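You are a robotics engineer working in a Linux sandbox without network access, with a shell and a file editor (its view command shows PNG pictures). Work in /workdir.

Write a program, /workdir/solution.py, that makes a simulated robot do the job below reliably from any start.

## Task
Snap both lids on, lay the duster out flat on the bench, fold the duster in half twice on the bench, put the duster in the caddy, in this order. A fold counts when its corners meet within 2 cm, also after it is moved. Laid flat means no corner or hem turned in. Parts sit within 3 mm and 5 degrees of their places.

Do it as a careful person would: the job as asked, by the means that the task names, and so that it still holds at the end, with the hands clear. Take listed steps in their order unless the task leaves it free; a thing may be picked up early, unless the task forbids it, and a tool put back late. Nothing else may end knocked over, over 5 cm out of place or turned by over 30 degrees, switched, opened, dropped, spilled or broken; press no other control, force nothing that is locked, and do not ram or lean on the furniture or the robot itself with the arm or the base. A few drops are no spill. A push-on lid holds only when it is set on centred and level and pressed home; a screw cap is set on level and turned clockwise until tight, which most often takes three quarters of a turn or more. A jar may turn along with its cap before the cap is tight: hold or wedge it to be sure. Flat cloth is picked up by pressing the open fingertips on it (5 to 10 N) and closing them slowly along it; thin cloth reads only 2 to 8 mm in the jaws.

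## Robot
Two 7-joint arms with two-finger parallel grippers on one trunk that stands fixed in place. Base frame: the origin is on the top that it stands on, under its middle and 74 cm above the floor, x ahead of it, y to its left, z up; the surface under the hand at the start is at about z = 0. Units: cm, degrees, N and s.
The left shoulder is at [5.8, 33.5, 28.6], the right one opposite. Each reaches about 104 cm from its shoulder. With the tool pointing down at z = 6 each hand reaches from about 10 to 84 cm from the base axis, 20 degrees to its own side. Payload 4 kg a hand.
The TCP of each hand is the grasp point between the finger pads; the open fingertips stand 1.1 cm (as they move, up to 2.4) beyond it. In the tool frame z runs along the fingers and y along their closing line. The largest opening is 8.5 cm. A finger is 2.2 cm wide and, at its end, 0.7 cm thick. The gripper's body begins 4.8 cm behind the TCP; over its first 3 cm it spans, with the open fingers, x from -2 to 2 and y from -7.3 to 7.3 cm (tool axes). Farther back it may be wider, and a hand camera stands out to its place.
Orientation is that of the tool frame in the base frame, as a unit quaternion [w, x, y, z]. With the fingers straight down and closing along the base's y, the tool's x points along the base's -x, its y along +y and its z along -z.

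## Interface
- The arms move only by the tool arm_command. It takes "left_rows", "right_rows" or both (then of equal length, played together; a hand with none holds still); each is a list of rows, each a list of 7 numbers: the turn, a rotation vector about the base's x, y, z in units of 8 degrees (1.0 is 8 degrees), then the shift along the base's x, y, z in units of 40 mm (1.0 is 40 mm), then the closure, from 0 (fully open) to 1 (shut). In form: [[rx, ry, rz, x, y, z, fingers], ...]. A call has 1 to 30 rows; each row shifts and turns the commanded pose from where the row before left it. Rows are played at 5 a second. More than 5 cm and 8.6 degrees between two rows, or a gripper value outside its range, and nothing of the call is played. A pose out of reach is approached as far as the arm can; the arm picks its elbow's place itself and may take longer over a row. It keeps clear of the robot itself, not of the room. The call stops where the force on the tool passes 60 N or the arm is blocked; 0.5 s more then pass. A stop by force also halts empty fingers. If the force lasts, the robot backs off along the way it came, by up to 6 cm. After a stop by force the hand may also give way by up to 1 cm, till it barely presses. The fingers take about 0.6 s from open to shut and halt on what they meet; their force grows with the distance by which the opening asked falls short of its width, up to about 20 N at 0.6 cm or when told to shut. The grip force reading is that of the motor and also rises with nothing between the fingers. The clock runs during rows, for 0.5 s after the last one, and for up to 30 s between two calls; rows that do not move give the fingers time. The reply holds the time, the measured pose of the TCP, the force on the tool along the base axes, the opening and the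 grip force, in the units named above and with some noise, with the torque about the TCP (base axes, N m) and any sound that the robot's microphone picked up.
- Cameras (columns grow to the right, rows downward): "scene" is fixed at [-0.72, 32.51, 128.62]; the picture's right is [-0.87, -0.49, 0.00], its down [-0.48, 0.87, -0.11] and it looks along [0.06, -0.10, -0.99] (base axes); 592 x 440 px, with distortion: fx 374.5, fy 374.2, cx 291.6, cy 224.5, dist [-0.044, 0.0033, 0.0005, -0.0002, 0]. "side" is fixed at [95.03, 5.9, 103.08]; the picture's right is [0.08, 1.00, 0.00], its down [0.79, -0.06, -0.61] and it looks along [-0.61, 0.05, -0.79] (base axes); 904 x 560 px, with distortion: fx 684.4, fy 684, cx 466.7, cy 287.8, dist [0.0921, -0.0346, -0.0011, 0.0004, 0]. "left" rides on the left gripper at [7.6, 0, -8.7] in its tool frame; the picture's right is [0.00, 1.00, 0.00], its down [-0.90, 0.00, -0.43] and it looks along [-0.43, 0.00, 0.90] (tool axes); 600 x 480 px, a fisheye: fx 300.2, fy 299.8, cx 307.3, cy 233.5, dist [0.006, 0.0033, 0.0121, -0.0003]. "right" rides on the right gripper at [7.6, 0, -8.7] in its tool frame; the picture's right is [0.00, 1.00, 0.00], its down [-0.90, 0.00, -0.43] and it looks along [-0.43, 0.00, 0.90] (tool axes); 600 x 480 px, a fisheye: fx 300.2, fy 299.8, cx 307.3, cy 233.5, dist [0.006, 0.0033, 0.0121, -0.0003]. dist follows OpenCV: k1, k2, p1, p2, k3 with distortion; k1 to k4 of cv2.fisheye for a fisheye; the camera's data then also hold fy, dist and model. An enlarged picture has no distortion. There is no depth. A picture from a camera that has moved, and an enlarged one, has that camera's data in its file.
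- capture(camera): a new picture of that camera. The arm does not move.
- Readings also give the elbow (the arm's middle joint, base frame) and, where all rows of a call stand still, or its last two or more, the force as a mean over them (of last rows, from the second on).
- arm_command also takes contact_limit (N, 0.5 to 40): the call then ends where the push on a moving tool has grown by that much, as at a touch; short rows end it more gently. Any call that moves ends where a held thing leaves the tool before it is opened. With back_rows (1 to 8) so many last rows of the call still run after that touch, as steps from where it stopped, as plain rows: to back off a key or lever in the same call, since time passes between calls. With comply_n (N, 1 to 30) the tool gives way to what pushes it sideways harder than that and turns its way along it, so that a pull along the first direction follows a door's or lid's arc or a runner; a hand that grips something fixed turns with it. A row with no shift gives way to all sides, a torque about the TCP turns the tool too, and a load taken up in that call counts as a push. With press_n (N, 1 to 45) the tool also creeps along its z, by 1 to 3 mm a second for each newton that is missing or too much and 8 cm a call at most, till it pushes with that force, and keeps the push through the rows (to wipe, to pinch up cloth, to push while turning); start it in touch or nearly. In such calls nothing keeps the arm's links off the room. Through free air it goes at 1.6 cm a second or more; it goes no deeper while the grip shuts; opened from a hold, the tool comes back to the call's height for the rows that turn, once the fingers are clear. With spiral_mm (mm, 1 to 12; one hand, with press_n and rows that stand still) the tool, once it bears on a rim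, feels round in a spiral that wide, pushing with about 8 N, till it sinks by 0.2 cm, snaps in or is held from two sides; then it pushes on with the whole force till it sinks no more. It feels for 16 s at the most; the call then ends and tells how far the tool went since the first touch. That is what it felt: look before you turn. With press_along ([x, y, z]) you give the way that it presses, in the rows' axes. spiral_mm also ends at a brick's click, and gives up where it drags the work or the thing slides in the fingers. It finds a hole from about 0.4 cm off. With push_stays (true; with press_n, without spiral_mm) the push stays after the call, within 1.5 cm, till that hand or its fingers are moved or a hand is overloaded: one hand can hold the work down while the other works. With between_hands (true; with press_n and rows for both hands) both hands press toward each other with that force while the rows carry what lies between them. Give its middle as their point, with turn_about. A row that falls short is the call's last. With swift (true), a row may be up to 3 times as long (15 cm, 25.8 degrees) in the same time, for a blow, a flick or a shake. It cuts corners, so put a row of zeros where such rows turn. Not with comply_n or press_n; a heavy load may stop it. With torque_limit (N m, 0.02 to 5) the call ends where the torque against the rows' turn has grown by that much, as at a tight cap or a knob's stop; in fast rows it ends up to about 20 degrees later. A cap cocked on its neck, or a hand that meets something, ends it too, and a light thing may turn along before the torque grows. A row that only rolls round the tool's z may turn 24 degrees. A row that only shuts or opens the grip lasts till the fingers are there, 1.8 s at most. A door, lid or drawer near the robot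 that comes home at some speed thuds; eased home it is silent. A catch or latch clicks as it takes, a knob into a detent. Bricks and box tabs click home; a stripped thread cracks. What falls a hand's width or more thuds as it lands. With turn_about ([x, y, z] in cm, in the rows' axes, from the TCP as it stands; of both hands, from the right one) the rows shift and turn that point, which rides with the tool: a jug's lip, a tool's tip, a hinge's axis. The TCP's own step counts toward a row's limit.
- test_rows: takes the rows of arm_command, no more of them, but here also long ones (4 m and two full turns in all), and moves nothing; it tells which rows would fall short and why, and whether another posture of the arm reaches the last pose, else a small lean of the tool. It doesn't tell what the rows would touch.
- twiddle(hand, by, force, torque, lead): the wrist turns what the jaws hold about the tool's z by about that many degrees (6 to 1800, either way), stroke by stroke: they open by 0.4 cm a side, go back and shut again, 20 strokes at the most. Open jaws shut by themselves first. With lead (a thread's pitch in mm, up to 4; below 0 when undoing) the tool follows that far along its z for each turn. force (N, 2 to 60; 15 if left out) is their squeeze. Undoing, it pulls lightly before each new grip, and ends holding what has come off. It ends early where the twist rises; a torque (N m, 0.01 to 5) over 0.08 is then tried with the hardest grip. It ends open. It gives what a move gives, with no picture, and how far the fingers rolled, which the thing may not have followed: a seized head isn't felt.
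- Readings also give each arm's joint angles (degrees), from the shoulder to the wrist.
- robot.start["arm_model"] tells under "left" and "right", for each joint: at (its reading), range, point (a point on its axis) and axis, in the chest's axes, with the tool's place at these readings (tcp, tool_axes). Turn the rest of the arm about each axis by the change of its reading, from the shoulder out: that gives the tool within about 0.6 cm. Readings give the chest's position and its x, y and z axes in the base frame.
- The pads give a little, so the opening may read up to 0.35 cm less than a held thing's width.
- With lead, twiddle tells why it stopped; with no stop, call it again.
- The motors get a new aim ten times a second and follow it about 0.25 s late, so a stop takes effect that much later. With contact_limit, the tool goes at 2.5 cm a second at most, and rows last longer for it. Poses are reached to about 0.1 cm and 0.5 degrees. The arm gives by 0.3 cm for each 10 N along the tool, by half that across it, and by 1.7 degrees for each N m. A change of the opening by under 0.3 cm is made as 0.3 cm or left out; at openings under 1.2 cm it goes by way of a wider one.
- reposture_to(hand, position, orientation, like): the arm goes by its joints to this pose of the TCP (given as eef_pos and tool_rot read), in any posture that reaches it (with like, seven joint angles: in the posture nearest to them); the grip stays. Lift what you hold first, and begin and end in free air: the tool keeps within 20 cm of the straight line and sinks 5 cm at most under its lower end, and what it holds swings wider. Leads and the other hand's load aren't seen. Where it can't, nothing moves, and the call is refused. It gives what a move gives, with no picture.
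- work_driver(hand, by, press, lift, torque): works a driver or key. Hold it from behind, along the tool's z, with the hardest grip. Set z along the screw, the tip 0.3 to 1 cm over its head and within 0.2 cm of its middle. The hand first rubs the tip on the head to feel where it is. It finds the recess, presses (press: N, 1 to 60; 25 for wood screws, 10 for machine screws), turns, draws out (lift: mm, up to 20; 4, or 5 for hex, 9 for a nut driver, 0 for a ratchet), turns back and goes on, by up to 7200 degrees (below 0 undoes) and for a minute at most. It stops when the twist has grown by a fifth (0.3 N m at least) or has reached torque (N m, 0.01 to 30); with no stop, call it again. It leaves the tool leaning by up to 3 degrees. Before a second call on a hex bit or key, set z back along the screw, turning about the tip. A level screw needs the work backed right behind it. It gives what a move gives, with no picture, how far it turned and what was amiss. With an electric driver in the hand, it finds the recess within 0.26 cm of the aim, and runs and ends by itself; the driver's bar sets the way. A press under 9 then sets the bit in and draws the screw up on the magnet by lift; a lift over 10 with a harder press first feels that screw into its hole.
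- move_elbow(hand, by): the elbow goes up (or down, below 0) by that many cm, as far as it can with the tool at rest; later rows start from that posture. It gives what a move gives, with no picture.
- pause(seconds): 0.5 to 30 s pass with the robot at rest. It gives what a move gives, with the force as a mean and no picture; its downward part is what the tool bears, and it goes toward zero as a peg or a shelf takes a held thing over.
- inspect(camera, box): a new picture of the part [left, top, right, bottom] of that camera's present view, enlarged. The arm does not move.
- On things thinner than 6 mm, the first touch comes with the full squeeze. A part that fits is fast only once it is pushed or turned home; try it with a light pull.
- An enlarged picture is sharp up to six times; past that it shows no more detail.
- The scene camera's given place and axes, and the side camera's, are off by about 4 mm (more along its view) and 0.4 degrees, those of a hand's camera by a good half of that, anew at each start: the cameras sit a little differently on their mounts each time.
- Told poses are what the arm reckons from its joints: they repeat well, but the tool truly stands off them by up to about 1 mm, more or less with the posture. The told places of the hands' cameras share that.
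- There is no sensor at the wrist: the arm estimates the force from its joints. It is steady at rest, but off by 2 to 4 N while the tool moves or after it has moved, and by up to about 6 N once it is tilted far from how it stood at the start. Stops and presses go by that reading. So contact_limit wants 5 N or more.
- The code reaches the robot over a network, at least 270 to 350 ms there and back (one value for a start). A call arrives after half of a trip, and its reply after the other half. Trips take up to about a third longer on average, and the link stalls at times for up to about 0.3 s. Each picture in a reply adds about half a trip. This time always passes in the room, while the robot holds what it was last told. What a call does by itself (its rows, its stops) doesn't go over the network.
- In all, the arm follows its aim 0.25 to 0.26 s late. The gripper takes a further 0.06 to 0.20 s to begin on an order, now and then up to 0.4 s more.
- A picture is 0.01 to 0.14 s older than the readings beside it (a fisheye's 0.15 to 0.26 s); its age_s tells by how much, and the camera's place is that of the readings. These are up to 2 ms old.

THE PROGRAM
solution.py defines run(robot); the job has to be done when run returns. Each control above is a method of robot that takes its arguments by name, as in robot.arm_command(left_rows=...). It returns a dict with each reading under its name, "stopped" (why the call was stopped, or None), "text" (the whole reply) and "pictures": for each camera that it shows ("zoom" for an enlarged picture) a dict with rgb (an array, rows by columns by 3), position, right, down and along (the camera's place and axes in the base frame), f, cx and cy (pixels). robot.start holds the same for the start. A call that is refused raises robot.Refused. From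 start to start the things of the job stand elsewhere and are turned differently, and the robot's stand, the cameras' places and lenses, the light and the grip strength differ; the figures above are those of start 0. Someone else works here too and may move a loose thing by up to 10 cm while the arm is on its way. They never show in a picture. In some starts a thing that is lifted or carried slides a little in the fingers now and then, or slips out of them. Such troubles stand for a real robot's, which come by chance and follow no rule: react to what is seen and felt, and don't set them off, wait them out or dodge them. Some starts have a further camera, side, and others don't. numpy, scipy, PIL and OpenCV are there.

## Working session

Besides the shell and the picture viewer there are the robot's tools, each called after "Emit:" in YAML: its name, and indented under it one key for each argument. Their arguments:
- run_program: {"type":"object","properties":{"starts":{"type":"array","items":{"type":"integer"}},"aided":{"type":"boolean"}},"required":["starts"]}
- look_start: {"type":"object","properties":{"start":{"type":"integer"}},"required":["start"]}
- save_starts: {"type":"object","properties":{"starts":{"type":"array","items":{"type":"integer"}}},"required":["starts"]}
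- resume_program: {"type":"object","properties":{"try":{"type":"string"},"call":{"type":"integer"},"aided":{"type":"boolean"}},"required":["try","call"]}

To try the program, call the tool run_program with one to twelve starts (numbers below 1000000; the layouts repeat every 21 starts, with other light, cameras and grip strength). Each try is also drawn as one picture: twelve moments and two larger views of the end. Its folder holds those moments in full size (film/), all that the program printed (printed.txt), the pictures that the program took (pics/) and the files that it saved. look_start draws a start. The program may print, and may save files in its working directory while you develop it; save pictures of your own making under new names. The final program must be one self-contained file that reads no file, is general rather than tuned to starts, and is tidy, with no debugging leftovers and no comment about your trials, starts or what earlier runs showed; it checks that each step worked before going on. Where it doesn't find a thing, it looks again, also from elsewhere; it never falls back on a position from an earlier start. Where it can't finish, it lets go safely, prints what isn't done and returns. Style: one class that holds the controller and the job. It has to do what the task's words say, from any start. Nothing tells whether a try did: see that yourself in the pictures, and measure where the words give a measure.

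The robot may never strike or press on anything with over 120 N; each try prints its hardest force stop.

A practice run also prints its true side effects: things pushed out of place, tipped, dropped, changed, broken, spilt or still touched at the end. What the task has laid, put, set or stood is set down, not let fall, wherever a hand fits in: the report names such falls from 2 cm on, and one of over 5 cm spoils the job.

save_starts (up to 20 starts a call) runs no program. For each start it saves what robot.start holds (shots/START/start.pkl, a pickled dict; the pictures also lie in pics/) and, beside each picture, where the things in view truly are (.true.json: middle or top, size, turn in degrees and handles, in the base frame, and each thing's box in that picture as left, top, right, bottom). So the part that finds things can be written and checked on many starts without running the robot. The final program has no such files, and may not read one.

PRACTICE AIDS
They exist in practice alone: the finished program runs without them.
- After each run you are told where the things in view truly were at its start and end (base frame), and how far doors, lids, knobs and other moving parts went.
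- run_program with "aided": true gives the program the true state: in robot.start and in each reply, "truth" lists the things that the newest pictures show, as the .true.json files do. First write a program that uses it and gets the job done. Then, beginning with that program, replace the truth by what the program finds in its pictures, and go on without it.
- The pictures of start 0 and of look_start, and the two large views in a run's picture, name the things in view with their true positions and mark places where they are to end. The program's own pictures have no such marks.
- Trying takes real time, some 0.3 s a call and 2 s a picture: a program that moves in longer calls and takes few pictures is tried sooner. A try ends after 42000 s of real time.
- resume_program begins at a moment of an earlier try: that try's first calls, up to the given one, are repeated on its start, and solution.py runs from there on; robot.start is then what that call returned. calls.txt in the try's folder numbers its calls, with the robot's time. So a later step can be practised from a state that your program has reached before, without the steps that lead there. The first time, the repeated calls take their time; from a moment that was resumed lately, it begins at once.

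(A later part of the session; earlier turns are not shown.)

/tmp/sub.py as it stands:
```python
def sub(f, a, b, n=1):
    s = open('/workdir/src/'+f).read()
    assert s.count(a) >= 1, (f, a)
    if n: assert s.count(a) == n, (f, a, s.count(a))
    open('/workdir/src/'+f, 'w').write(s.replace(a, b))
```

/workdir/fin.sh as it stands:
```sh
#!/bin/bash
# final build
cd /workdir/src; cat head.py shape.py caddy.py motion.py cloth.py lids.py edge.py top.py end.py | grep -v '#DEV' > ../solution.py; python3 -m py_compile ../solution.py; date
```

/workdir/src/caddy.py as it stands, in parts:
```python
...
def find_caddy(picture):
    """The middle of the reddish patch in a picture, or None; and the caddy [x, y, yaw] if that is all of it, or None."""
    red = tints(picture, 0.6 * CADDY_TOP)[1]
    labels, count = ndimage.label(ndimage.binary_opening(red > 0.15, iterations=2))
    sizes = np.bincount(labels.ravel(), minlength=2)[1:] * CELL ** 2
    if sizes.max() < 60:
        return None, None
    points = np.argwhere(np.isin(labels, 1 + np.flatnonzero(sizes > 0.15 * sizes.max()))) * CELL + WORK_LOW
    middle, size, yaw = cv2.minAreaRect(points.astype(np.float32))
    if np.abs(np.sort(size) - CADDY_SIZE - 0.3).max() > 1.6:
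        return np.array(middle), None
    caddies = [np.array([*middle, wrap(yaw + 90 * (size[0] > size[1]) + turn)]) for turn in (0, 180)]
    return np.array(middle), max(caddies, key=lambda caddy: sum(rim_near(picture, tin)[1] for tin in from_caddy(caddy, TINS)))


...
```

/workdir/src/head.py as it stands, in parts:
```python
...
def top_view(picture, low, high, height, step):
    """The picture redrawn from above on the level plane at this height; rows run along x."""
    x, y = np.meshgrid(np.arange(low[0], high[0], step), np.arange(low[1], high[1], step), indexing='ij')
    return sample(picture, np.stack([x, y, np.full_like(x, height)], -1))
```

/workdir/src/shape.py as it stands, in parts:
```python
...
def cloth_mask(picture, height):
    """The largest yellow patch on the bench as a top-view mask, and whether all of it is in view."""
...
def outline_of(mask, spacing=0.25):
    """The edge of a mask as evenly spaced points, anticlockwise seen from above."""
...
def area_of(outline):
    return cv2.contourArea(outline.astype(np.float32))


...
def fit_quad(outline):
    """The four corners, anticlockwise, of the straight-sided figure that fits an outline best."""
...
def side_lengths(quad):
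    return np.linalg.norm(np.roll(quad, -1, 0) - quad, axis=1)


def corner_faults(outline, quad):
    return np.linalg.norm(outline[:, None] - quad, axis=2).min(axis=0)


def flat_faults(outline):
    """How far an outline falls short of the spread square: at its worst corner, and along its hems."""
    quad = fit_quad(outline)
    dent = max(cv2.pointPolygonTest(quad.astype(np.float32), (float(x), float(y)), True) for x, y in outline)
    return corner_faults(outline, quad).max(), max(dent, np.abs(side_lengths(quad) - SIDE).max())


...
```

```bash
cd /workdir && python3 - <<'EOF'
import sys; sys.path.insert(0, '/tmp')
from sub import sub
sub('caddy.py', '''    labels, count = ndimage.label(ndimage.binary_opening(red > 0.15, iterations=2))''', '''    labels, _ = ndimage.label(ndimage.binary_opening(red > 0.15, iterations=2))''')
EOF
./fin.sh; grep -n 'DEV\|self.note\|self.du(\|self.dump\|truth\|pickle\|open(' solution.py; cat /tmp/t.py | head -60; cat sm.sh
```

```text
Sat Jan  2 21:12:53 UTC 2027
import sys, os; sys.path.insert(0, '/workdir'); os.chdir('/workdir')
import pickle, numpy as np, solution as S, fake, time
from o12 import job
from o18 import ik
L = lambda k: pickle.load(open(f'/workdir/runs/069_start38/{k}.pkl', 'rb'))
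class F(fake.Fake):
    def arm_command(s, **k):
        r = super().arm_command(**k)
        for h in S.HANDS:
            w, x, y, z = r[h + '_tool_rot']; r[h + '_elbow'] = [0, 0, 0]
        return r
    def move_elbow(s, **k): return s.r
def mk(keys):
    J, c, w = job(38); J.robot = F(38, [f'/workdir/runs/069_start38/{k}.pkl' for k in keys]); J.robot.start['truth'] = []
    J.note = lambda *a: print(*a) if not str(a[0]).startswith(('  .', 'DUSTER', 'GAPS')) else None
    J.spy(); J.dump = lambda *a, **k: None; J.true_caddy = lambda: c
    mv = J.move
    def move(*a, **k):
        ok = mv(*a, **k)
        for h in S.HANDS: J.reading[h + '_joint angles'] = ik(J, h, J.aim[h]).tolist()
        return ok
    J.move = move
    return J
out = lambda k, h: S.outline_of(S.cloth_mask(L(k)['pic'], h)[0])
J = mk(['v13_hem', 'v14_corner', 'v15_corner', 'v16_back', 'v17_flat'])
t = time.time(); o = J.spread(np.array([38., 10])); print('spread', time.time() - t)
J = mk(['v18_slid', 'v19_corner', 'v20_corner', 'v21_corner', 'v22_corner', 'v23_fold1']); o = J.fold(o, 1); print(S.fold_fault(o, 2))
J = mk(['v32_stow', 'v30_slid', 'v32_stow', 'v32_stow']); t = time.time(); o = J.stow(out('v29_fold2', 0.6)); print(o is not None, time.time() - t)
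J.aim['left'][6] = J.aim['right'][6] = 0; J.reading['left_gripper_width'] = J.reading['right_gripper_width'] = 0.5; J.put_down(); print(J.aim)
J = mk(['v09_plan', 'v10_plan', 'v11_plan']); J.var['tries'] = 2
try: J.spread(np.array([38., 10]))
except RuntimeError as e: print(e)
#!/bin/bash
# one line of spreading and one of folding for each start of a run
for d in $(ls -d runs/$1_start* | sort -V); do echo -n "${d##*start}:"; awk '
$1=="SHAPE"{printf " a%s", $4; if($4>880) printf "[%.1f,%.1f]", $6, $7}
$1=="SPAN"{printf "(%.0f)", $3} $1=="SLIP"{printf "!"} $1=="TEST"{printf "T"}
/^NOTE by hem/{printf "H"} /^NOTE draw back/{printf "B"} /^NOTE no/{printf "<no %s>", $3}
/^SIDES slid/{printf " s"} /^PINCH scoop/{gsub(/[][,]/,""); printf "{%s %s}", $4, (NF>5?$5:"")}
/^CHECK/{$1=""; printf " <<%s>>", $0} /^CADDY/{if(seen)printf " C"} $1=="SHAPE"{seen=1} /^NOTE near/{printf " t%s", $NF}
/^GAPS/{printf " %s=%s", $2, $NF} /^VAR caddy/{printf " lane%s %s", $(NF-2), ($NF=="True"?"one":"")}
/^NOTE [A-Z]/{$1=""; printf " <%s>", $0}' $d/log.txt; echo; done
```

Emit:
run_program:
  starts: [100,101,102,103,104,105,106,107,108,109,110,111]
  aided: false

```text
start 100: the program ran to its end; ended at 519 s after 184 calls; force stops 0; side effects: none; picture: runs/078_start100/film.png
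truly, at the start (base frame, cm): pot lid middle [28.1, -27.6, 3.0], turned 122.0 degrees; pot lid middle [16.7, -9.7, 3.0], turned 122.0 degrees; duster middle [32.0, 10.1, 2.1], its own corners [[38.5, 11.9, 0.1], [41.6, 5.8, 0.4], [22.8, 13.4, 0.1], [28.1, 20.5, 0.1]], 21% lying open; bench top [16.5, 35.0, 0.0], turned -90.0 degrees; caddy top [34.7, -10.8, 0.7], turned -58.0 degrees; caddy middle [31.7, -12.7, 2.4], turned 122.0 degrees; yellow plug middle [35.8, 75.5, 2.1], turned 90.0 degrees; yellow lead middle [45.3, 79.3, 1.7]; yellow plug middle [35.8, 83.0, 2.1], turned 90.0 degrees
truly, at the end (base frame, cm): pot lid middle [24.4, -21.6, 4.7], turned 121.0 degrees; pot lid middle [20.5, -15.6, 4.7], turned 39.0 degrees; duster middle [33.6, -10.9, 1.0], its own corners [[34.2, -21.3, 0.8], [34.1, -21.3, 0.7], [35.3, -20.4, 1.5], [35.4, -21.0, 0.7]], 26% lying open; bench top [16.5, 35.0, 0.0], turned -90.0 degrees; caddy top [34.8, -10.8, 0.6], turned -58.0 degrees; caddy middle [31.7, -12.7, 2.3], turned 122.0 degrees; yellow plug middle [35.8, 75.5, 2.1], turned 90.0 degrees; yellow lead middle [45.3, 79.3, 1.7]; yellow plug middle [35.8, 83.0, 2.1], turned 90.0 degrees
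The job is done.

start 101: the program ran to its end; ended at 860 s after 299 calls; force stops 0; side effects: none; picture: runs/078_start101/film.png
truly, at the start (base frame, cm): pot lid middle [21.8, -9.7, 3.0], turned 4.0 degrees; pot lid middle [42.9, -8.3, 3.0], turned 4.0 degrees; duster middle [29.3, 10.9, 2.1], its own corners [[32.3, 15.9, 0.1], [38.3, 9.9, 0.1], [26.6, 12.4, 5.8], [24.0, 19.0, 0.1]], 19% lying open; bench top [16.5, 35.0, 0.0], turned -90.0 degrees; caddy top [33.3, -23.6, 0.6], turned -176.0 degrees; yellow plug middle [35.8, 75.5, 2.1], turned 90.0 degrees; yellow lead middle [45.3, 79.3, 1.7]; yellow plug middle [35.8, 83.0, 2.1], turned 90.0 degrees; caddy middle [33.1, -20.0, 2.3], turned 4.0 degrees; red plug middle [35.8, 87.5, 2.1], turned 90.0 degrees; red lead middle [45.3, 91.2, 1.7]
truly, at the end (base frame, cm): pot lid middle [28.8, -9.2, 4.7], turned 4.0 degrees; pot lid middle [36.0, -8.8, 4.7], turned -1.0 degrees; duster middle [32.5, -24.0, 1.2], its own corners [[40.1, -30.5, 1.1], [40.2, -30.3, 1.0], [40.1, -30.5, 0.7], [39.7, -30.6, 0.7]], 25% lying open; bench top [16.5, 35.0, 0.0], turned -90.0 degrees; caddy top [33.4, -23.6, 0.6], turned -176.0 degrees; caddy middle [33.1, -20.0, 2.3], turned 4.0 degrees; yellow plug middle [35.8, 75.5, 2.1], turned 90.0 degrees; yellow lead middle [45.3, 79.3, 1.7]; yellow plug middle [35.8, 83.0, 2.1], turned 90.0 degrees
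The job is done.

start 102: the program ran to its end; ended at 1480 s after 502 calls; force stops 0; side effects: none; picture: runs/078_start102/film.png
truly, at the start (base frame, cm): pot lid middle [17.8, -24.4, 3.0], turned 1.0 degrees; pot lid middle [39.0, -24.0, 3.0], turned 1.0 degrees; duster middle [33.7, 0.2, 2.0], its own corners [[38.1, 6.0, 0.1], [44.3, -0.3, 0.2], [26.0, 0.9, 0.2], [25.2, 6.3, 0.1]], 21% lying open; bench top [16.5, 30.0, 0.0], turned -90.0 degrees; caddy top [28.7, -38.8, 0.6], turned -179.0 degrees; yellow lead middle [45.3, 74.3, 1.7]; yellow plug middle [35.8, 70.5, 2.1], turned 90.0 degrees; yellow plug middle [35.8, 78.0, 2.1], turned 90.0 degrees; red plug middle [35.8, 82.5, 2.1], turned 90.0 degrees; red lead middle [45.3, 86.2, 1.7]; caddy middle [28.6, -35.2, 2.3], turned 1.0 degrees
truly, at the end (base frame, cm): pot lid middle [24.8, -24.2, 4.7], turned 0.0 degrees; pot lid middle [32.0, -24.1, 4.7], turned -21.0 degrees; duster middle [29.1, -37.9, 1.2], its own corners [[36.5, -43.8, 1.0], [36.6, -44.1, 1.2], [36.8, -44.3, 1.3], [36.6, -43.7, 2.5]], 25% lying open; bench top [16.5, 30.0, 0.0], turned -90.0 degrees; caddy top [28.7, -38.8, 0.6], turned -179.0 degrees; caddy middle [28.6, -35.2, 2.3], turned 1.0 degrees; yellow plug middle [35.8, 70.5, 2.1], turned 90.0 degrees; yellow lead middle [45.3, 74.3, 1.7]; yellow plug middle [35.8, 78.0, 2.1], turned 90.0 degrees; red plug middle [35.8, 82.5, 2.1], turned 90.0 degrees
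The job is done.

start 103: the program ran to its end; ended at 565 s after 205 calls; force stops 0; side effects: none; picture: runs/078_start103/film.png
truly, at the start (base frame, cm): pot lid middle [26.9, -27.2, 3.0], turned 82.0 degrees; pot lid middle [29.7, -6.2, 3.0], turned 82.0 degrees; duster middle [35.9, 5.6, 1.9], its own corners [[41.9, 9.0, 0.1], [46.3, 2.3, 0.1], [29.1, 7.1, 0.1], [32.7, 15.5, 0.1]], 25% lying open; bench top [16.5, 35.0, 0.0], turned -90.0 degrees; caddy top [42.8, -18.7, 0.6], turned -98.0 degrees; caddy middle [39.2, -18.2, 2.3], turned 82.0 degrees; yellow plug middle [35.8, 75.5, 2.1], turned 90.0 degrees; yellow lead middle [45.3, 79.3, 1.7]; yellow plug middle [35.8, 83.0, 2.1], turned 90.0 degrees
truly, at the end (base frame, cm): pot lid middle [27.9, -20.3, 4.7], turned 78.0 degrees; pot lid middle [28.9, -13.1, 4.7], turned 85.0 degrees; duster middle [42.9, -19.2, 1.3], its own corners [[49.1, -27.2, 0.7], [50.0, -26.8, 1.5], [50.0, -27.1, 1.3], [49.7, -27.0, 0.9]], 24% lying open; bench top [16.5, 35.0, 0.0], turned -90.0 degrees; caddy top [42.9, -18.7, 0.6], turned -98.0 degrees; caddy middle [39.3, -18.2, 2.3], turned 82.0 degrees; yellow plug middle [35.8, 75.5, 2.1], turned 90.0 degrees; yellow lead middle [45.3, 79.3, 1.7]; yellow plug middle [35.8, 83.0, 2.1], turned 90.0 degrees
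The job is done.

start 104: the program ran to its end; ended at 540 s after 196 calls; force stops 0; side effects: none; picture: runs/078_start104/film.png
truly, at the start (base frame, cm): pot lid middle [20.1, -14.0, 3.0], turned 22.0 degrees; pot lid middle [39.8, -6.2, 3.0], turned 22.0 degrees; duster middle [31.4, 10.5, 2.2], its own corners [[35.5, 17.6, 0.1], [40.8, 8.0, 0.1], [28.2, 12.7, 5.0], [23.1, 18.7, 0.1]], 20% lying open; bench top [16.5, 35.0, 0.0], turned -90.0 degrees; caddy top [35.3, -23.6, 0.6], turned -158.0 degrees; caddy middle [34.0, -20.3, 2.3], turned 22.0 degrees
truly, at the end (base frame, cm): pot lid middle [26.6, -11.4, 4.7], turned 23.0 degrees; pot lid middle [33.3, -8.7, 4.7], turned 25.0 degrees; duster middle [34.8, -24.4, 1.0], its own corners [[44.4, -28.0, 0.8], [44.2, -28.5, 0.7], [44.3, -28.7, 1.4], [44.6, -28.4, 0.9]], 26% lying open; bench top [16.5, 35.0, 0.0], turned -90.0 degrees; caddy top [35.3, -23.6, 0.6], turned -158.0 degrees; caddy middle [34.0, -20.3, 2.3], turned 22.0 degrees; yellow plug middle [35.8, 75.5, 2.1], turned 90.0 degrees; yellow lead middle [45.3, 79.3, 1.7]; yellow plug middle [35.8, 83.0, 2.1], turned 90.0 degrees
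The job is done.

start 105: the program ran to its end; ended at 1173 s after 421 calls; force stops 0; side effects: none; picture: runs/078_start105/film.png
truly, at the start (base frame, cm): pot lid middle [20.3, -20.7, 3.0], turned 28.0 degrees; pot lid middle [39.1, -10.8, 3.0], turned 28.0 degrees; duster middle [29.8, 3.9, 2.4], its own corners [[34.2, 11.5, 0.1], [39.7, 2.2, 0.1], [26.8, 6.6, 5.6], [25.2, 14.1, 0.1]], 20% lying open; bench top [16.5, 35.0, 0.0], turned -90.0 degrees; caddy top [36.5, -28.7, 0.6], turned -152.0 degrees; caddy middle [34.8, -25.5, 2.3], turned 28.0 degrees; yellow plug middle [35.8, 75.5, 2.1], turned 90.0 degrees
truly, at the end (base frame, cm): pot lid middle [26.5, -17.4, 4.7], turned 25.0 degrees; pot lid middle [32.9, -14.1, 4.7], turned 29.0 degrees; duster middle [37.3, -29.7, 1.2], its own corners [[46.4, -33.7, 1.3], [45.8, -34.4, 0.7], [46.2, -34.2, 0.8], [46.2, -33.6, 0.9]], 25% lying open; bench top [16.5, 35.0, 0.0], turned -90.0 degrees; caddy top [36.5, -28.7, 0.6], turned -152.0 degrees; caddy middle [34.8, -25.5, 2.3], turned 28.0 degrees; yellow plug middle [35.8, 75.5, 2.1], turned 90.0 degrees; yellow lead middle [45.3, 79.3, 1.7]
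The job is done.

start 106: the program ran to its end; ended at 616 s after 209 calls; force stops 0; side effects: none; picture: runs/078_start106/film.png
truly, at the start (base frame, cm): pot lid middle [28.3, -36.0, 3.0], turned 89.0 degrees; pot lid middle [28.7, -14.8, 3.0], turned 89.0 degrees; duster middle [27.6, 0.0, 2.3], its own corners [[32.9, 3.4, 0.1], [37.6, -3.1, 1.7], [24.3, 1.0, 6.0], [23.2, 9.8, 0.4]], 19% lying open; bench top [16.5, 25.0, 0.0], turned -90.0 degrees; caddy top [43.1, -25.7, 0.6], turned -91.0 degrees; caddy middle [39.5, -25.6, 2.3], turned 89.0 degrees; yellow plug middle [35.8, 65.5, 2.1], turned 90.0 degrees; yellow lead middle [45.3, 69.3, 1.7]
truly, at the end (base frame, cm): pot lid middle [28.4, -29.0, 4.7], turned 87.0 degrees; pot lid middle [28.6, -21.8, 4.7], turned 146.0 degrees; duster middle [42.5, -26.6, 1.1], its own corners [[50.5, -33.0, 0.7], [50.1, -33.2, 2.5], [50.6, -33.5, 1.2], [50.6, -33.1, 0.8]], 26% lying open; bench top [16.5, 25.0, 0.0], turned -90.0 degrees; caddy top [43.1, -25.7, 0.6], turned -91.0 degrees; caddy middle [39.5, -25.6, 2.3], turned 89.0 degrees; yellow plug middle [35.8, 65.5, 2.1], turned 90.0 degrees; yellow lead middle [45.3, 69.3, 1.7]; yellow plug middle [35.8, 73.0, 2.1], turned 90.0 degrees; red plug middle [35.8, 77.5, 2.1], turned 90.0 degrees; red lead middle [45.3, 81.2, 1.7]
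The job is done.

start 107: the program ran to its end; ended at 703 s after 241 calls; force stops 0; side effects: none; picture: runs/078_start107/film.png
truly, at the start (base frame, cm): pot lid middle [38.7, -5.7, 3.0], turned -86.0 degrees; pot lid middle [40.3, -26.9, 3.0], turned -86.0 degrees; duster middle [32.7, 6.8, 2.1], its own corners [[39.1, 8.1, 0.1], [41.6, 0.7, 0.1], [32.8, 8.2, 6.3], [33.0, 16.3, 0.1]], 23% lying open; bench top [16.5, 35.0, 0.0], turned -90.0 degrees; caddy top [24.9, -17.4, 0.6], turned 94.0 degrees; yellow plug middle [35.8, 75.5, 2.1], turned 90.0 degrees; yellow lead middle [45.3, 79.3, 1.7]; yellow plug middle [35.8, 83.0, 2.1], turned 90.0 degrees; caddy middle [28.5, -17.1, 2.3], turned -86.0 degrees; red plug middle [35.8, 87.5, 2.1], turned 90.0 degrees; red lead middle [45.3, 91.2, 1.7]; red plug middle [35.8, 95.0, 2.1], turned 90.0 degrees
truly, at the end (base frame, cm): pot lid middle [39.2, -12.7, 4.7], turned -84.0 degrees; pot lid middle [39.8, -19.9, 4.7], turned -85.0 degrees; duster middle [25.2, -17.9, 1.0], its own corners [[33.9, -23.8, 1.4], [33.9, -23.7, 0.8], [33.9, -23.8, 0.7], [33.7, -23.9, 1.5]], 26% lying open; bench top [16.5, 35.0, 0.0], turned -90.0 degrees; caddy top [24.9, -17.4, 0.6], turned 94.0 degrees; caddy middle [28.5, -17.1, 2.3], turned -86.0 degrees; yellow plug middle [35.8, 75.5, 2.1], turned 90.0 degrees; yellow lead middle [45.3, 79.3, 1.7]
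The job is done.

start 108: the program ran to its end; ended at 969 s after 317 calls; force stops 0; side effects: none; picture: runs/078_start108/film.png
truly, at the start (base frame, cm): pot lid middle [19.8, -43.4, 3.0], turned 97.0 degrees; pot lid middle [17.2, -22.3, 3.0], turned 97.0 degrees; duster middle [31.4, -6.4, 2.2], its own corners [[35.5, 0.4, 0.1], [40.6, -8.9, 0.1], [28.4, -4.2, 5.1], [23.4, 2.6, 0.1]], 20% lying open; bench top [16.5, 25.0, 0.0], turned -90.0 degrees; caddy top [33.0, -31.1, 0.6], turned -83.0 degrees; yellow lead middle [45.3, 69.3, 1.7]; yellow plug middle [35.8, 65.5, 2.1], turned 90.0 degrees; caddy middle [29.4, -31.5, 2.3], turned 97.0 degrees; yellow plug middle [35.8, 73.0, 2.1], turned 90.0 degrees
truly, at the end (base frame, cm): pot lid middle [18.9, -36.4, 4.7], turned 90.0 degrees; pot lid middle [18.0, -29.3, 4.7], turned 51.0 degrees; duster middle [32.2, -32.0, 1.0], its own corners [[39.8, -39.4, 0.9], [39.7, -39.2, 0.7], [39.5, -39.7, 1.3], [39.5, -39.5, 1.0]], 26% lying open; bench top [16.5, 25.0, 0.0], turned -90.0 degrees; caddy top [33.0, -31.1, 0.6], turned -83.0 degrees; caddy middle [29.4, -31.5, 2.3], turned 97.0 degrees; yellow plug middle [35.8, 65.5, 2.1], turned 90.0 degrees; yellow lead middle [45.3, 69.3, 1.7]; yellow plug middle [35.8, 73.0, 2.1], turned 90.0 degrees; red plug middle [35.8, 77.5, 2.1], turned 90.0 degrees; red lead middle [45.3, 81.2, 1.7]
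The job is done.

start 109: the program ran to its end; ended at 756 s after 270 calls; force stops 0; side effects: none; picture: runs/078_start109/film.png
truly, at the start (base frame, cm): pot lid middle [38.3, -11.5, 3.0], turned -72.0 degrees; pot lid middle [44.8, -31.7, 3.0], turned -72.0 degrees; duster middle [32.8, 6.6, 1.9], its own corners [[38.2, 8.0, 0.7], [41.5, 0.3, 0.4], [32.2, 10.9, 4.3], [24.5, 13.1, 0.4]], 21% lying open; bench top [16.5, 35.0, 0.0], turned -90.0 degrees; caddy top [27.7, -26.1, 0.6], turned 108.0 degrees; yellow plug middle [35.8, 75.5, 2.1], turned 90.0 degrees; yellow lead middle [45.3, 79.3, 1.7]; yellow plug middle [35.8, 83.0, 2.1], turned 90.0 degrees; red plug middle [35.8, 87.5, 2.1], turned 90.0 degrees; red lead middle [45.3, 91.2, 1.7]; caddy middle [31.1, -25.0, 2.3], turned -72.0 degrees; red plug middle [35.8, 95.0, 2.1], turned 90.0 degrees; listening rig middle [35.6, 94.5, 7.7], turned 90.0 degrees
truly, at the end (base frame, cm): pot lid middle [40.5, -18.2, 4.7], turned -72.0 degrees; pot lid middle [42.7, -25.0, 4.7], turned -72.0 degrees; duster middle [27.9, -27.2, 1.0], its own corners [[37.2, -32.2, 1.0], [37.0, -32.5, 1.9], [37.3, -31.8, 0.7], [37.1, -31.6, 1.0]], 26% lying open; bench top [16.5, 35.0, 0.0], turned -90.0 degrees; caddy top [27.7, -26.1, 0.6], turned 108.0 degrees; caddy middle [31.1, -25.0, 2.3], turned -72.0 degrees; yellow plug middle [35.8, 75.5, 2.1], turned 90.0 degrees; yellow lead middle [45.3, 79.3, 1.7]; yellow plug middle [35.8, 83.0, 2.1], turned 90.0 degrees
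The job is done.

start 110: the program ran to its end; ended at 605 s after 213 calls; force stops 0; side effects: none; picture: runs/078_start110/film.png
truly, at the start (base frame, cm): pot lid middle [40.8, -6.9, 3.0], turned -92.0 degrees; pot lid middle [40.0, -28.1, 3.0], turned -92.0 degrees; duster middle [26.1, 10.9, 2.1], its own corners [[32.4, 15.0, 0.1], [37.2, 9.7, 1.8], [18.9, 11.1, 2.9], [18.5, 18.5, 0.1]], 20% lying open; bench top [16.5, 35.0, 0.0], turned -90.0 degrees; caddy top [25.8, -17.0, 0.6], turned 88.0 degrees; yellow plug middle [35.8, 75.5, 2.1], turned 90.0 degrees; yellow lead middle [45.3, 79.3, 1.7]; caddy middle [29.4, -17.1, 2.3], turned -92.0 degrees; yellow plug middle [35.8, 83.0, 2.1], turned 90.0 degrees; red plug middle [35.8, 87.5, 2.1], turned 90.0 degrees; red lead middle [45.3, 91.2, 1.7]; red plug middle [35.8, 95.0, 2.1], turned 90.0 degrees; listening rig middle [35.6, 94.5, 7.7], turned 90.0 degrees
truly, at the end (base frame, cm): pot lid middle [40.6, -13.9, 4.7], turned -93.0 degrees; pot lid middle [40.3, -21.1, 4.7], turned -91.0 degrees; duster middle [26.2, -18.1, 1.0], its own corners [[34.6, -24.1, 1.4], [34.8, -23.8, 1.3], [34.9, -24.2, 1.3], [34.3, -24.2, 1.5]], 26% lying open; bench top [16.5, 35.0, 0.0], turned -90.0 degrees; caddy top [25.8, -17.0, 0.6], turned 88.0 degrees; caddy middle [29.4, -17.1, 2.3], turned -92.0 degrees; yellow plug middle [35.8, 75.5, 2.1], turned 90.0 degrees; yellow lead middle [45.3, 79.3, 1.7]
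The job is done.

start 111: the program ran to its end; ended at 488 s after 181 calls; force stops 0; side effects: none; picture: runs/078_start111/film.png
truly, at the start (base frame, cm): pot lid middle [27.7, -5.0, 3.0], turned -28.0 degrees; pot lid middle [46.5, -14.9, 3.0], turned -28.0 degrees; duster middle [26.1, 6.4, 2.0], its own corners [[36.5, 10.8, 0.1], [36.4, 1.9, 0.5], [23.7, 10.6, 4.4], [22.5, 14.1, 0.1]], 21% lying open; bench top [16.5, 35.0, 0.0], turned -90.0 degrees; caddy top [30.3, -22.9, 0.6], turned 152.0 degrees; caddy middle [32.0, -19.7, 2.3], turned -28.0 degrees; yellow plug middle [35.8, 75.5, 2.1], turned 90.0 degrees; yellow lead middle [45.3, 79.3, 1.7]; yellow plug middle [35.8, 83.0, 2.1], turned 90.0 degrees; red plug middle [35.8, 87.5, 2.1], turned 90.0 degrees; red lead middle [45.3, 91.2, 1.7]
truly, at the end (base frame, cm): pot lid middle [34.0, -8.3, 4.7], turned -28.0 degrees; pot lid middle [40.3, -11.6, 4.7], turned -29.0 degrees; duster middle [28.8, -23.3, 1.0], its own corners [[32.4, -33.1, 1.4], [32.6, -33.1, 1.2], [32.7, -32.8, 1.0], [32.5, -32.9, 0.7]], 27% lying open; bench top [16.5, 35.0, 0.0], turned -90.0 degrees; caddy top [30.4, -22.9, 0.6], turned 152.0 degrees; caddy middle [32.0, -19.7, 2.3], turned -28.0 degrees; yellow plug middle [35.8, 75.5, 2.1], turned 90.0 degrees; yellow lead middle [45.3, 79.3, 1.7]; yellow plug middle [35.8, 83.0, 2.1], turned 90.0 degrees
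The job is done.
```

```bash
cd /workdir && cp solution.py v/solution_078.py && cp -r src src_078 && ls runs/078_start106 runs/078_start106/film && ls runs/078_start106/pics | head -80 && head -30 runs/078_start106/calls.txt && cat runs/078_start106/printed.txt
```

```text
runs/078_start106:
calls.txt
film
film.png
pics
printed.txt
solution.py

runs/078_start106/film:
00_0s.png
01_35s.png
02_59s.png
03_77s.png
04_104s.png
05_147s.png
06_190s.png
07_262s.png
08_338s.png
09_407s.png
10_510s.png
11_616s.png
000_left.json
000_left.png
000_right.json
000_right.png
000_scene.json
000_scene.png
000_side.json
000_side.png
001_left.json
001_left.png
002_right.json
002_right.png
006_left.json
006_left.png
015_right.json
015_right.png
019_right.json
019_right.png
026_right.json
026_right.png
040_right.json
040_right.png
043_right.json
043_right.png
050_right.json
050_right.png
063_right.json
063_right.png
066_left.json
066_left.png
081_left.json
081_left.png
099_left.json
099_left.png
115_left.json
115_left.png
131_left.json
131_left.png
148_left.json
148_left.png
155_left.json
155_left.png
156_right.json
156_right.png
167_left.json
167_left.png
173_left.json
173_left.png
176_left.json
176_left.png
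177_right.json
177_right.png
181_left.json
181_left.png
182_right.json
182_right.png
188_left.json
188_left.png
198_left.json
198_left.png
200_left.json
200_left.png
201_right.json
201_right.png
206_left.json
206_left.png
207_right.json
207_right.png
214_left.json
214_left.png
216_right.json
216_right.png
226_left.json
226_left.png
232_left.json
232_left.png
241_right.json
241_right.png
246_right.json
246_right.png
1 0.2 s capture
2 0.8 s capture
3 8.0 s arm_command
4 11.6 s arm_command
5 11.9 s capture
6 19.1 s arm_command
7 24.3 s arm_command
8 27.3 s arm_command
9 28.9 s arm_command
10 35.0 s arm_command
11 35.3 s capture
12 36.0 s test_rows
13 41.8 s arm_command
14 42.1 s capture
15 44.8 s arm_command
16 47.8 s arm_command
17 49.7 s arm_command
18 52.9 s arm_command
19 53.3 s capture
20 55.7 s arm_command
21 58.8 s arm_command
22 61.1 s arm_command
23 62.5 s arm_command
24 64.6 s arm_command
25 67.7 s arm_command
26 70.1 s arm_command
27 71.6 s arm_command
28 76.6 s arm_command
29 77.0 s capture
30 77.6 s test_rows
The job is done.
```

View /workdir/runs/078_start106/film.png

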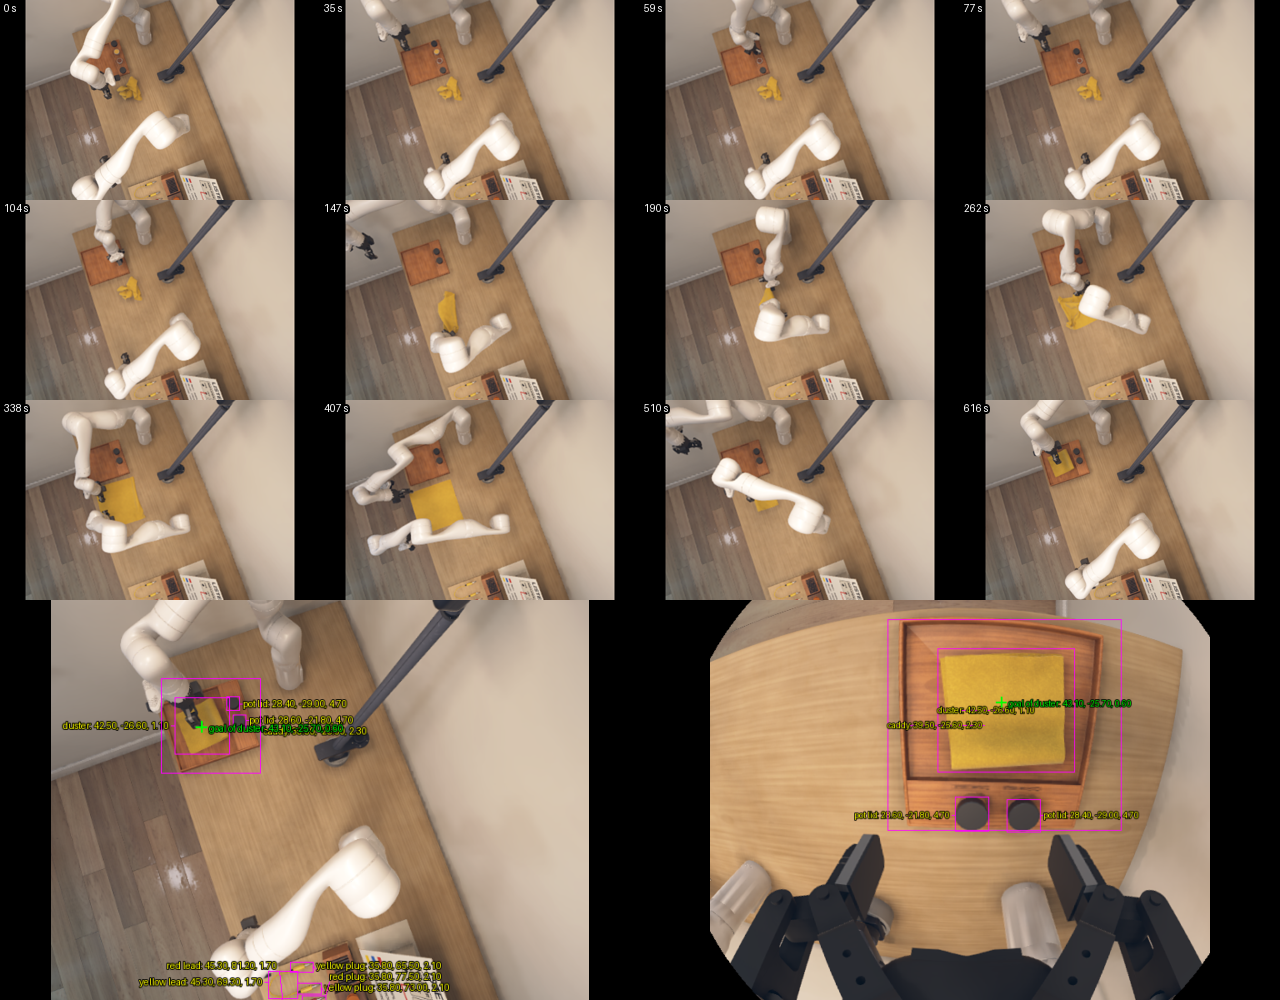

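```bash
cd /workdir && cat runs/078_start106/pics/167_left.json | head -c 900; echo; cat > chk.py <<'EOF'
"""Per-run list of overhead views with the cloth's measures; montage of the flat / fold1 / fold2 / stow views."""
import sys, glob, json, os, numpy as np, cv2
sys.path.insert(0, '/workdir/v')
import solution_078 as S
from PIL import Image
def load(j):
    d = json.load(open(j)); p = {k: (np.array(v) if isinstance(v, list) else v) for k, v in d.items()}
    p['rgb'] = np.array(Image.open(j[:-5] + '.png').convert('RGB')); return p
rows = []
for d in sys.argv[1:]:
    seq = []
    for j in sorted(glob.glob(d + '/pics/*_left.json') + glob.glob(d + '/pics/*_right.json')):
        p = load(j)
        if p['position'][2] < 38 or j.split('/')[-1][:3] in ('000', '001', '002'): continue
        m, whole = S.cloth_mask(p, 0.3)
        if m is None or not whole: continue
        o = S.outline_of(m); a = S.area_of(o); q = S.fit_quad(o)
        seq.append((os.path.basename(j)[:3], p, o, a, q))
    line = d.split('start')[-1] + ':'
    for n, p, o, a, q in seq:
        line += f' {n}:a{a:.0f}'
        if a > 880: line += '[%.1f,%.1f]' % S.flat_faults(o)
    print(line)
    k = max([i for i, s in enumerate(seq) if s[3] > 880 and s[2][:, 0].max() < 56.4], default=None)
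    f1 = next((s for s in seq[k:] if 400 < s[3] < 560), None); f2 = next((s for s in seq[k:] if s[3] < 310), None)
    ims = []
    for tag, s in (('flat', seq[k]), ('fold1', f1), ('fold2', f2), ('end', seq[-1])):
        if s is None: ims.append(np.zeros((240, 240, 3), np.uint8)); continue
        c = s[4].mean(0); half = 20 if tag in ('flat', 'fold1') else 12 if tag == 'fold2' else 20
        im, _ = S.top_view(s[1], c - half, c + half, 0.3, half / 120)
        im = np.ascontiguousarray(im.clip(0, 255).astype(np.uint8)[:240, :240, ::-1])
        cv2.putText(im, f"{d.split('start')[-1]} {tag} {s[0]}", (3, 13), 0, 0.45, (255, 255, 255), 1)
        ims.append(im)
        if tag != 'end': print('    ', tag, s[0], 'sides', S.side_lengths(s[4]).round(1), 'corner', S.corner_faults(s[2], s[4]).round(1))
    rows.append(np.hstack(ims))
if len(rows) % 2: rows.append(np.zeros_like(rows[0]))
cv2.imwrite('v/p.png', np.vstack([np.hstack(rows[i:i + 2]) for i in range(0, len(rows), 2)]))
EOF
python3 chk.py $(ls -d runs/078_start* | sort -V)
```

```text
{"position": [47.05, 8.01, 43.56], "right": [-0.0006, -1.0, 0.003], "down": [-0.9013, 0.0019, 0.4334], "along": [-0.4334, -0.0024, -0.9013], "f": 300.2, "cx": 307.3, "cy": 233.5, "fy": 299.8, "dist": [0.006, 0.0033, 0.0121, -0.0003], "model": "fisheye", "age_s": 0.249}
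100: 006:a193 013:a197 038:a198 062:a199 064:a191 080:a430 099:a754 118:a858 139:a973[0.7,0.5] 147:a976[0.8,0.6] 163:a495 171:a506 187:a253 189:a258 198:a253 206:a252 221:a258 223:a257
     flat 139 sides [31.3 31.5 31.1 30.9] corner [0.4 0.7 0.6 0.1]
     fold1 163 sides [31.4 15.5 32.  15.6] corner [0.3 0.3 0.4 0.2]
     fold2 187 sides [16.4 15.4 15.6 16.4] corner [1.1 0.2 0.3 0.6]
101: 006:a193 016:a199 040:a201 066:a178 082:a359 096:a395 116:a571 136:a590 154:a646 169:a419 184:a627 200:a756 218:a866 236:a875 252:a879 272:a993[0.7,0.5] 279:a986[0.7,0.5] 295:a505 306:a501 321:a255 323:a262 331:a249 345:a237 349:a238
     flat 272 sides [31.6 31.4 31.7 31.5] corner [0.1 0.6 0.7 0.5]
     fold1 295 sides [15.8 32.1 15.9 31.9] corner [0.1 0.6 0.4 0.5]
     fold2 321 sides [16.  15.9 16.1 15.8] corner [0.3 0.3 0.4 0.3]
102: 006:a182 016:a209 039:a209 065:a210 067:a176 084:a333 101:a449 121:a544 133:a559 148:a856 169:a848 186:a857 202:a860 219:a875 240:a969[1.5,1.1] 265:a962[1.3,0.9] 284:a936[1.3,1.2] 306:a968[1.1,0.8] 320:a941[1.0,1.0] 336:a845 351:a777 368:a756 384:a845 399:a844 414:a800 430:a737 445:a872 465:a978[1.5,1.0] 487:a983[0.7,0.5] 493:a981[0.7,0.4] 508:a494 516:a494 530:a254 533:a261 540:a253 560:a241 562:a240
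     flat 487 sides [31.2 31.2 31.4 31.6] corner [0.7 0.1 0.5 0.4]
     fold1 508 sides [31.5 15.4 31.7 15.7] corner [0.3 0.1 0.2 0.5]
     fold2 530 sides [16.2 16.1 15.8 15.8] corner [0.4 0.5 0.3 0.4]
103: 005:a246 012:a248 035:a247 059:a248 062:a241 078:a246 095:a424 111:a849 129:a853 148:a882[0.8,3.2] 169:a983[0.6,0.4] 176:a986[0.6,0.5] 192:a503 203:a500 219:a253 221:a263 230:a249 244:a244 246:a243
     flat 169 sides [31.6 31.5 31.1 31.4] corner [0.3 0.5 0.5 0.6]
     fold1 192 sides [31.8 15.7 31.8 16. ] corner [0.3 0.3 0.3 0.4]
     fold2 219 sides [16.1 15.7 16.1 15.8] corner [0.2 0.3 0.3 0.3]
104: 008:a191 018:a193 041:a193 065:a194 068:a175 083:a341 101:a666 122:a866 141:a790 161:a1005[0.7,0.9] 167:a1003[0.5,0.7] 183:a509 193:a504 209:a261 211:a261 219:a255 235:a251 238:a252
     flat 161 sides [31.7 31.7 31.3 32.1] corner [0.2 0.3 0.7 0.5]
     fold1 183 sides [31.9 16.  32.  16. ] corner [0.  0.3 0.6 0.5]
     fold2 209 sides [16.4 16.1 16.2 16. ] corner [0.4 0.4 0.3 0.4]
105: 015:a178 039:a178 062:a178 065:a173 082:a353 098:a667 117:a783 136:a719 154:a713 168:a757 186:a836 201:a830 217:a250 230:a168 244:a321 258:a409 275:a471 291:a844 308:a725 322:a792 339:a870 356:a860 375:a984[1.5,1.1] 395:a851 403:a975[1.0,1.0] 409:a977[0.8,0.8] 424:a498 434:a499 449:a251 451:a257 459:a247 473:a236 475:a237
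     flat 403 sides [31.2 31.7 30.9 31.3] corner [0.2 0.8 0.3 1. ]
     fold1 424 sides [15.7 31.8 15.8 31.5] corner [0.1 0.6 0.5 0.6]
     fold2 449 sides [15.8 15.7 16.  15.8] corner [0.3 0.2 0.3 0.2]
106: 006:a190 015:a194 040:a195 063:a195 066:a183 081:a342 099:a317 115:a586 131:a853 148:a910[0.7,2.7] 167:a980[0.7,0.5] 173:a982[0.6,0.4] 188:a496 198:a494 214:a250 216:a267 226:a249 232:a246 246:a262 248:a261
     flat 167 sides [31.5 31.5 31.1 31.3] corner [0.5 0.4 0.7 0.4]
     fold1 188 sides [15.8 31.7 15.5 31.5] corner [0.2 0.3 0.2 0.1]
     fold2 214 sides [15.6 16.  15.4 16.3] corner [0.5 0.2 0.2 0.4]
107: 006:a215 016:a216 039:a215 063:a215 066:a213 083:a320 100:a590 118:a821 138:a899[3.0,2.5] 159:a976[3.5,2.4] 186:a975[1.0,0.9] 211:a987[0.9,0.7] 217:a988[0.8,0.7] 233:a501 243:a498 258:a251 261:a256 269:a247 284:a256 286:a256
     flat 211 sides [31.6 31.7 31.2 31.4] corner [0.6 0.4 0.9 0.3]
     fold1 233 sides [15.9 31.8 15.8 31.6] corner [0.5 0.4 0.4 0.2]
     fold2 258 sides [15.8 16.  15.6 16.1] corner [0.4 0.3 0.3 0.5]
108: 007:a195 016:a196 041:a196 065:a196 068:a181 084:a373 101:a644 119:a851 139:a642 158:a457 172:a749 190:a449 205:a504 220:a537 236:a735 253:a778 271:a972[3.0,2.0] 294:a991[0.5,0.4] 301:a987[0.8,0.6] 316:a502 323:a495 338:a252 340:a257 349:a250 364:a255 366:a255
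     flat 294 sides [31.6 31.6 31.5 31.4] corner [0.5 0.5 0.3 0.5]
     fold1 316 sides [31.4 15.9 32.  15.8] corner [0.3 0.1 0.4 0.3]
     fold2 338 sides [15.8 16.1 15.7 16. ] corner [0.4 0.3 0.4 0.3]
109: 005:a209 012:a222 035:a222 061:a221 063:a202 080:a340 096:a289 112:a274 129:a188 144:a232 152:a297 167:a387 183:a686 201:a855 218:a857 239:a977[0.6,0.7] 246:a981[0.6,0.5] 261:a497 272:a492 287:a253 289:a268 301:a249 316:a256 318:a257
     flat 239 sides [31.5 31.4 31.2 31. ] corner [0.5 0.4 0.5 0.6]
     fold1 261 sides [31.8 15.8 31.8 15.6] corner [0.2 0.2 0.5 0.4]
     fold2 287 sides [15.8 15.5 15.8 16.6] corner [0.3 0.2 0.2 0.8]
110: 005:a182 012:a221 037:a222 061:a222 064:a177 081:a203 101:a226 116:a353 132:a585 140:a624 157:a847 179:a978[0.6,0.6] 187:a978[0.5,0.4] 202:a500 213:a496 229:a247 232:a254 240:a244 254:a253 256:a253
     flat 179 sides [31.3 31.3 30.9 31.8] corner [0.5 0.2 0.6 0.6]
     fold1 202 sides [31.4 15.9 31.6 15.9] corner [0.3 0.3 0.5 0.4]
     fold2 229 sides [15.4 16.  15.6 15.9] corner [0.2 0.2 0.3 0.5]
111: 006:a214 016:a211 041:a211 064:a211 067:a206 083:a418 101:a455 120:a885[1.0,3.7] 141:a984[0.5,0.5] 147:a991[0.7,0.6] 164:a504 175:a501 191:a256 195:a250 204:a252 218:a252 220:a253
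     flat 141 sides [31.7 31.2 31.3 31.2] corner [0.3 0.4 0.5 0.5]
     fold1 164 sides [31.8 15.7 32.  15.9] corner [0.2 0.3 0.6 0.5]
     fold2 191 sides [15.9 16.2 15.8 16. ] corner [0.1 0.4 0.2 0.2]
```

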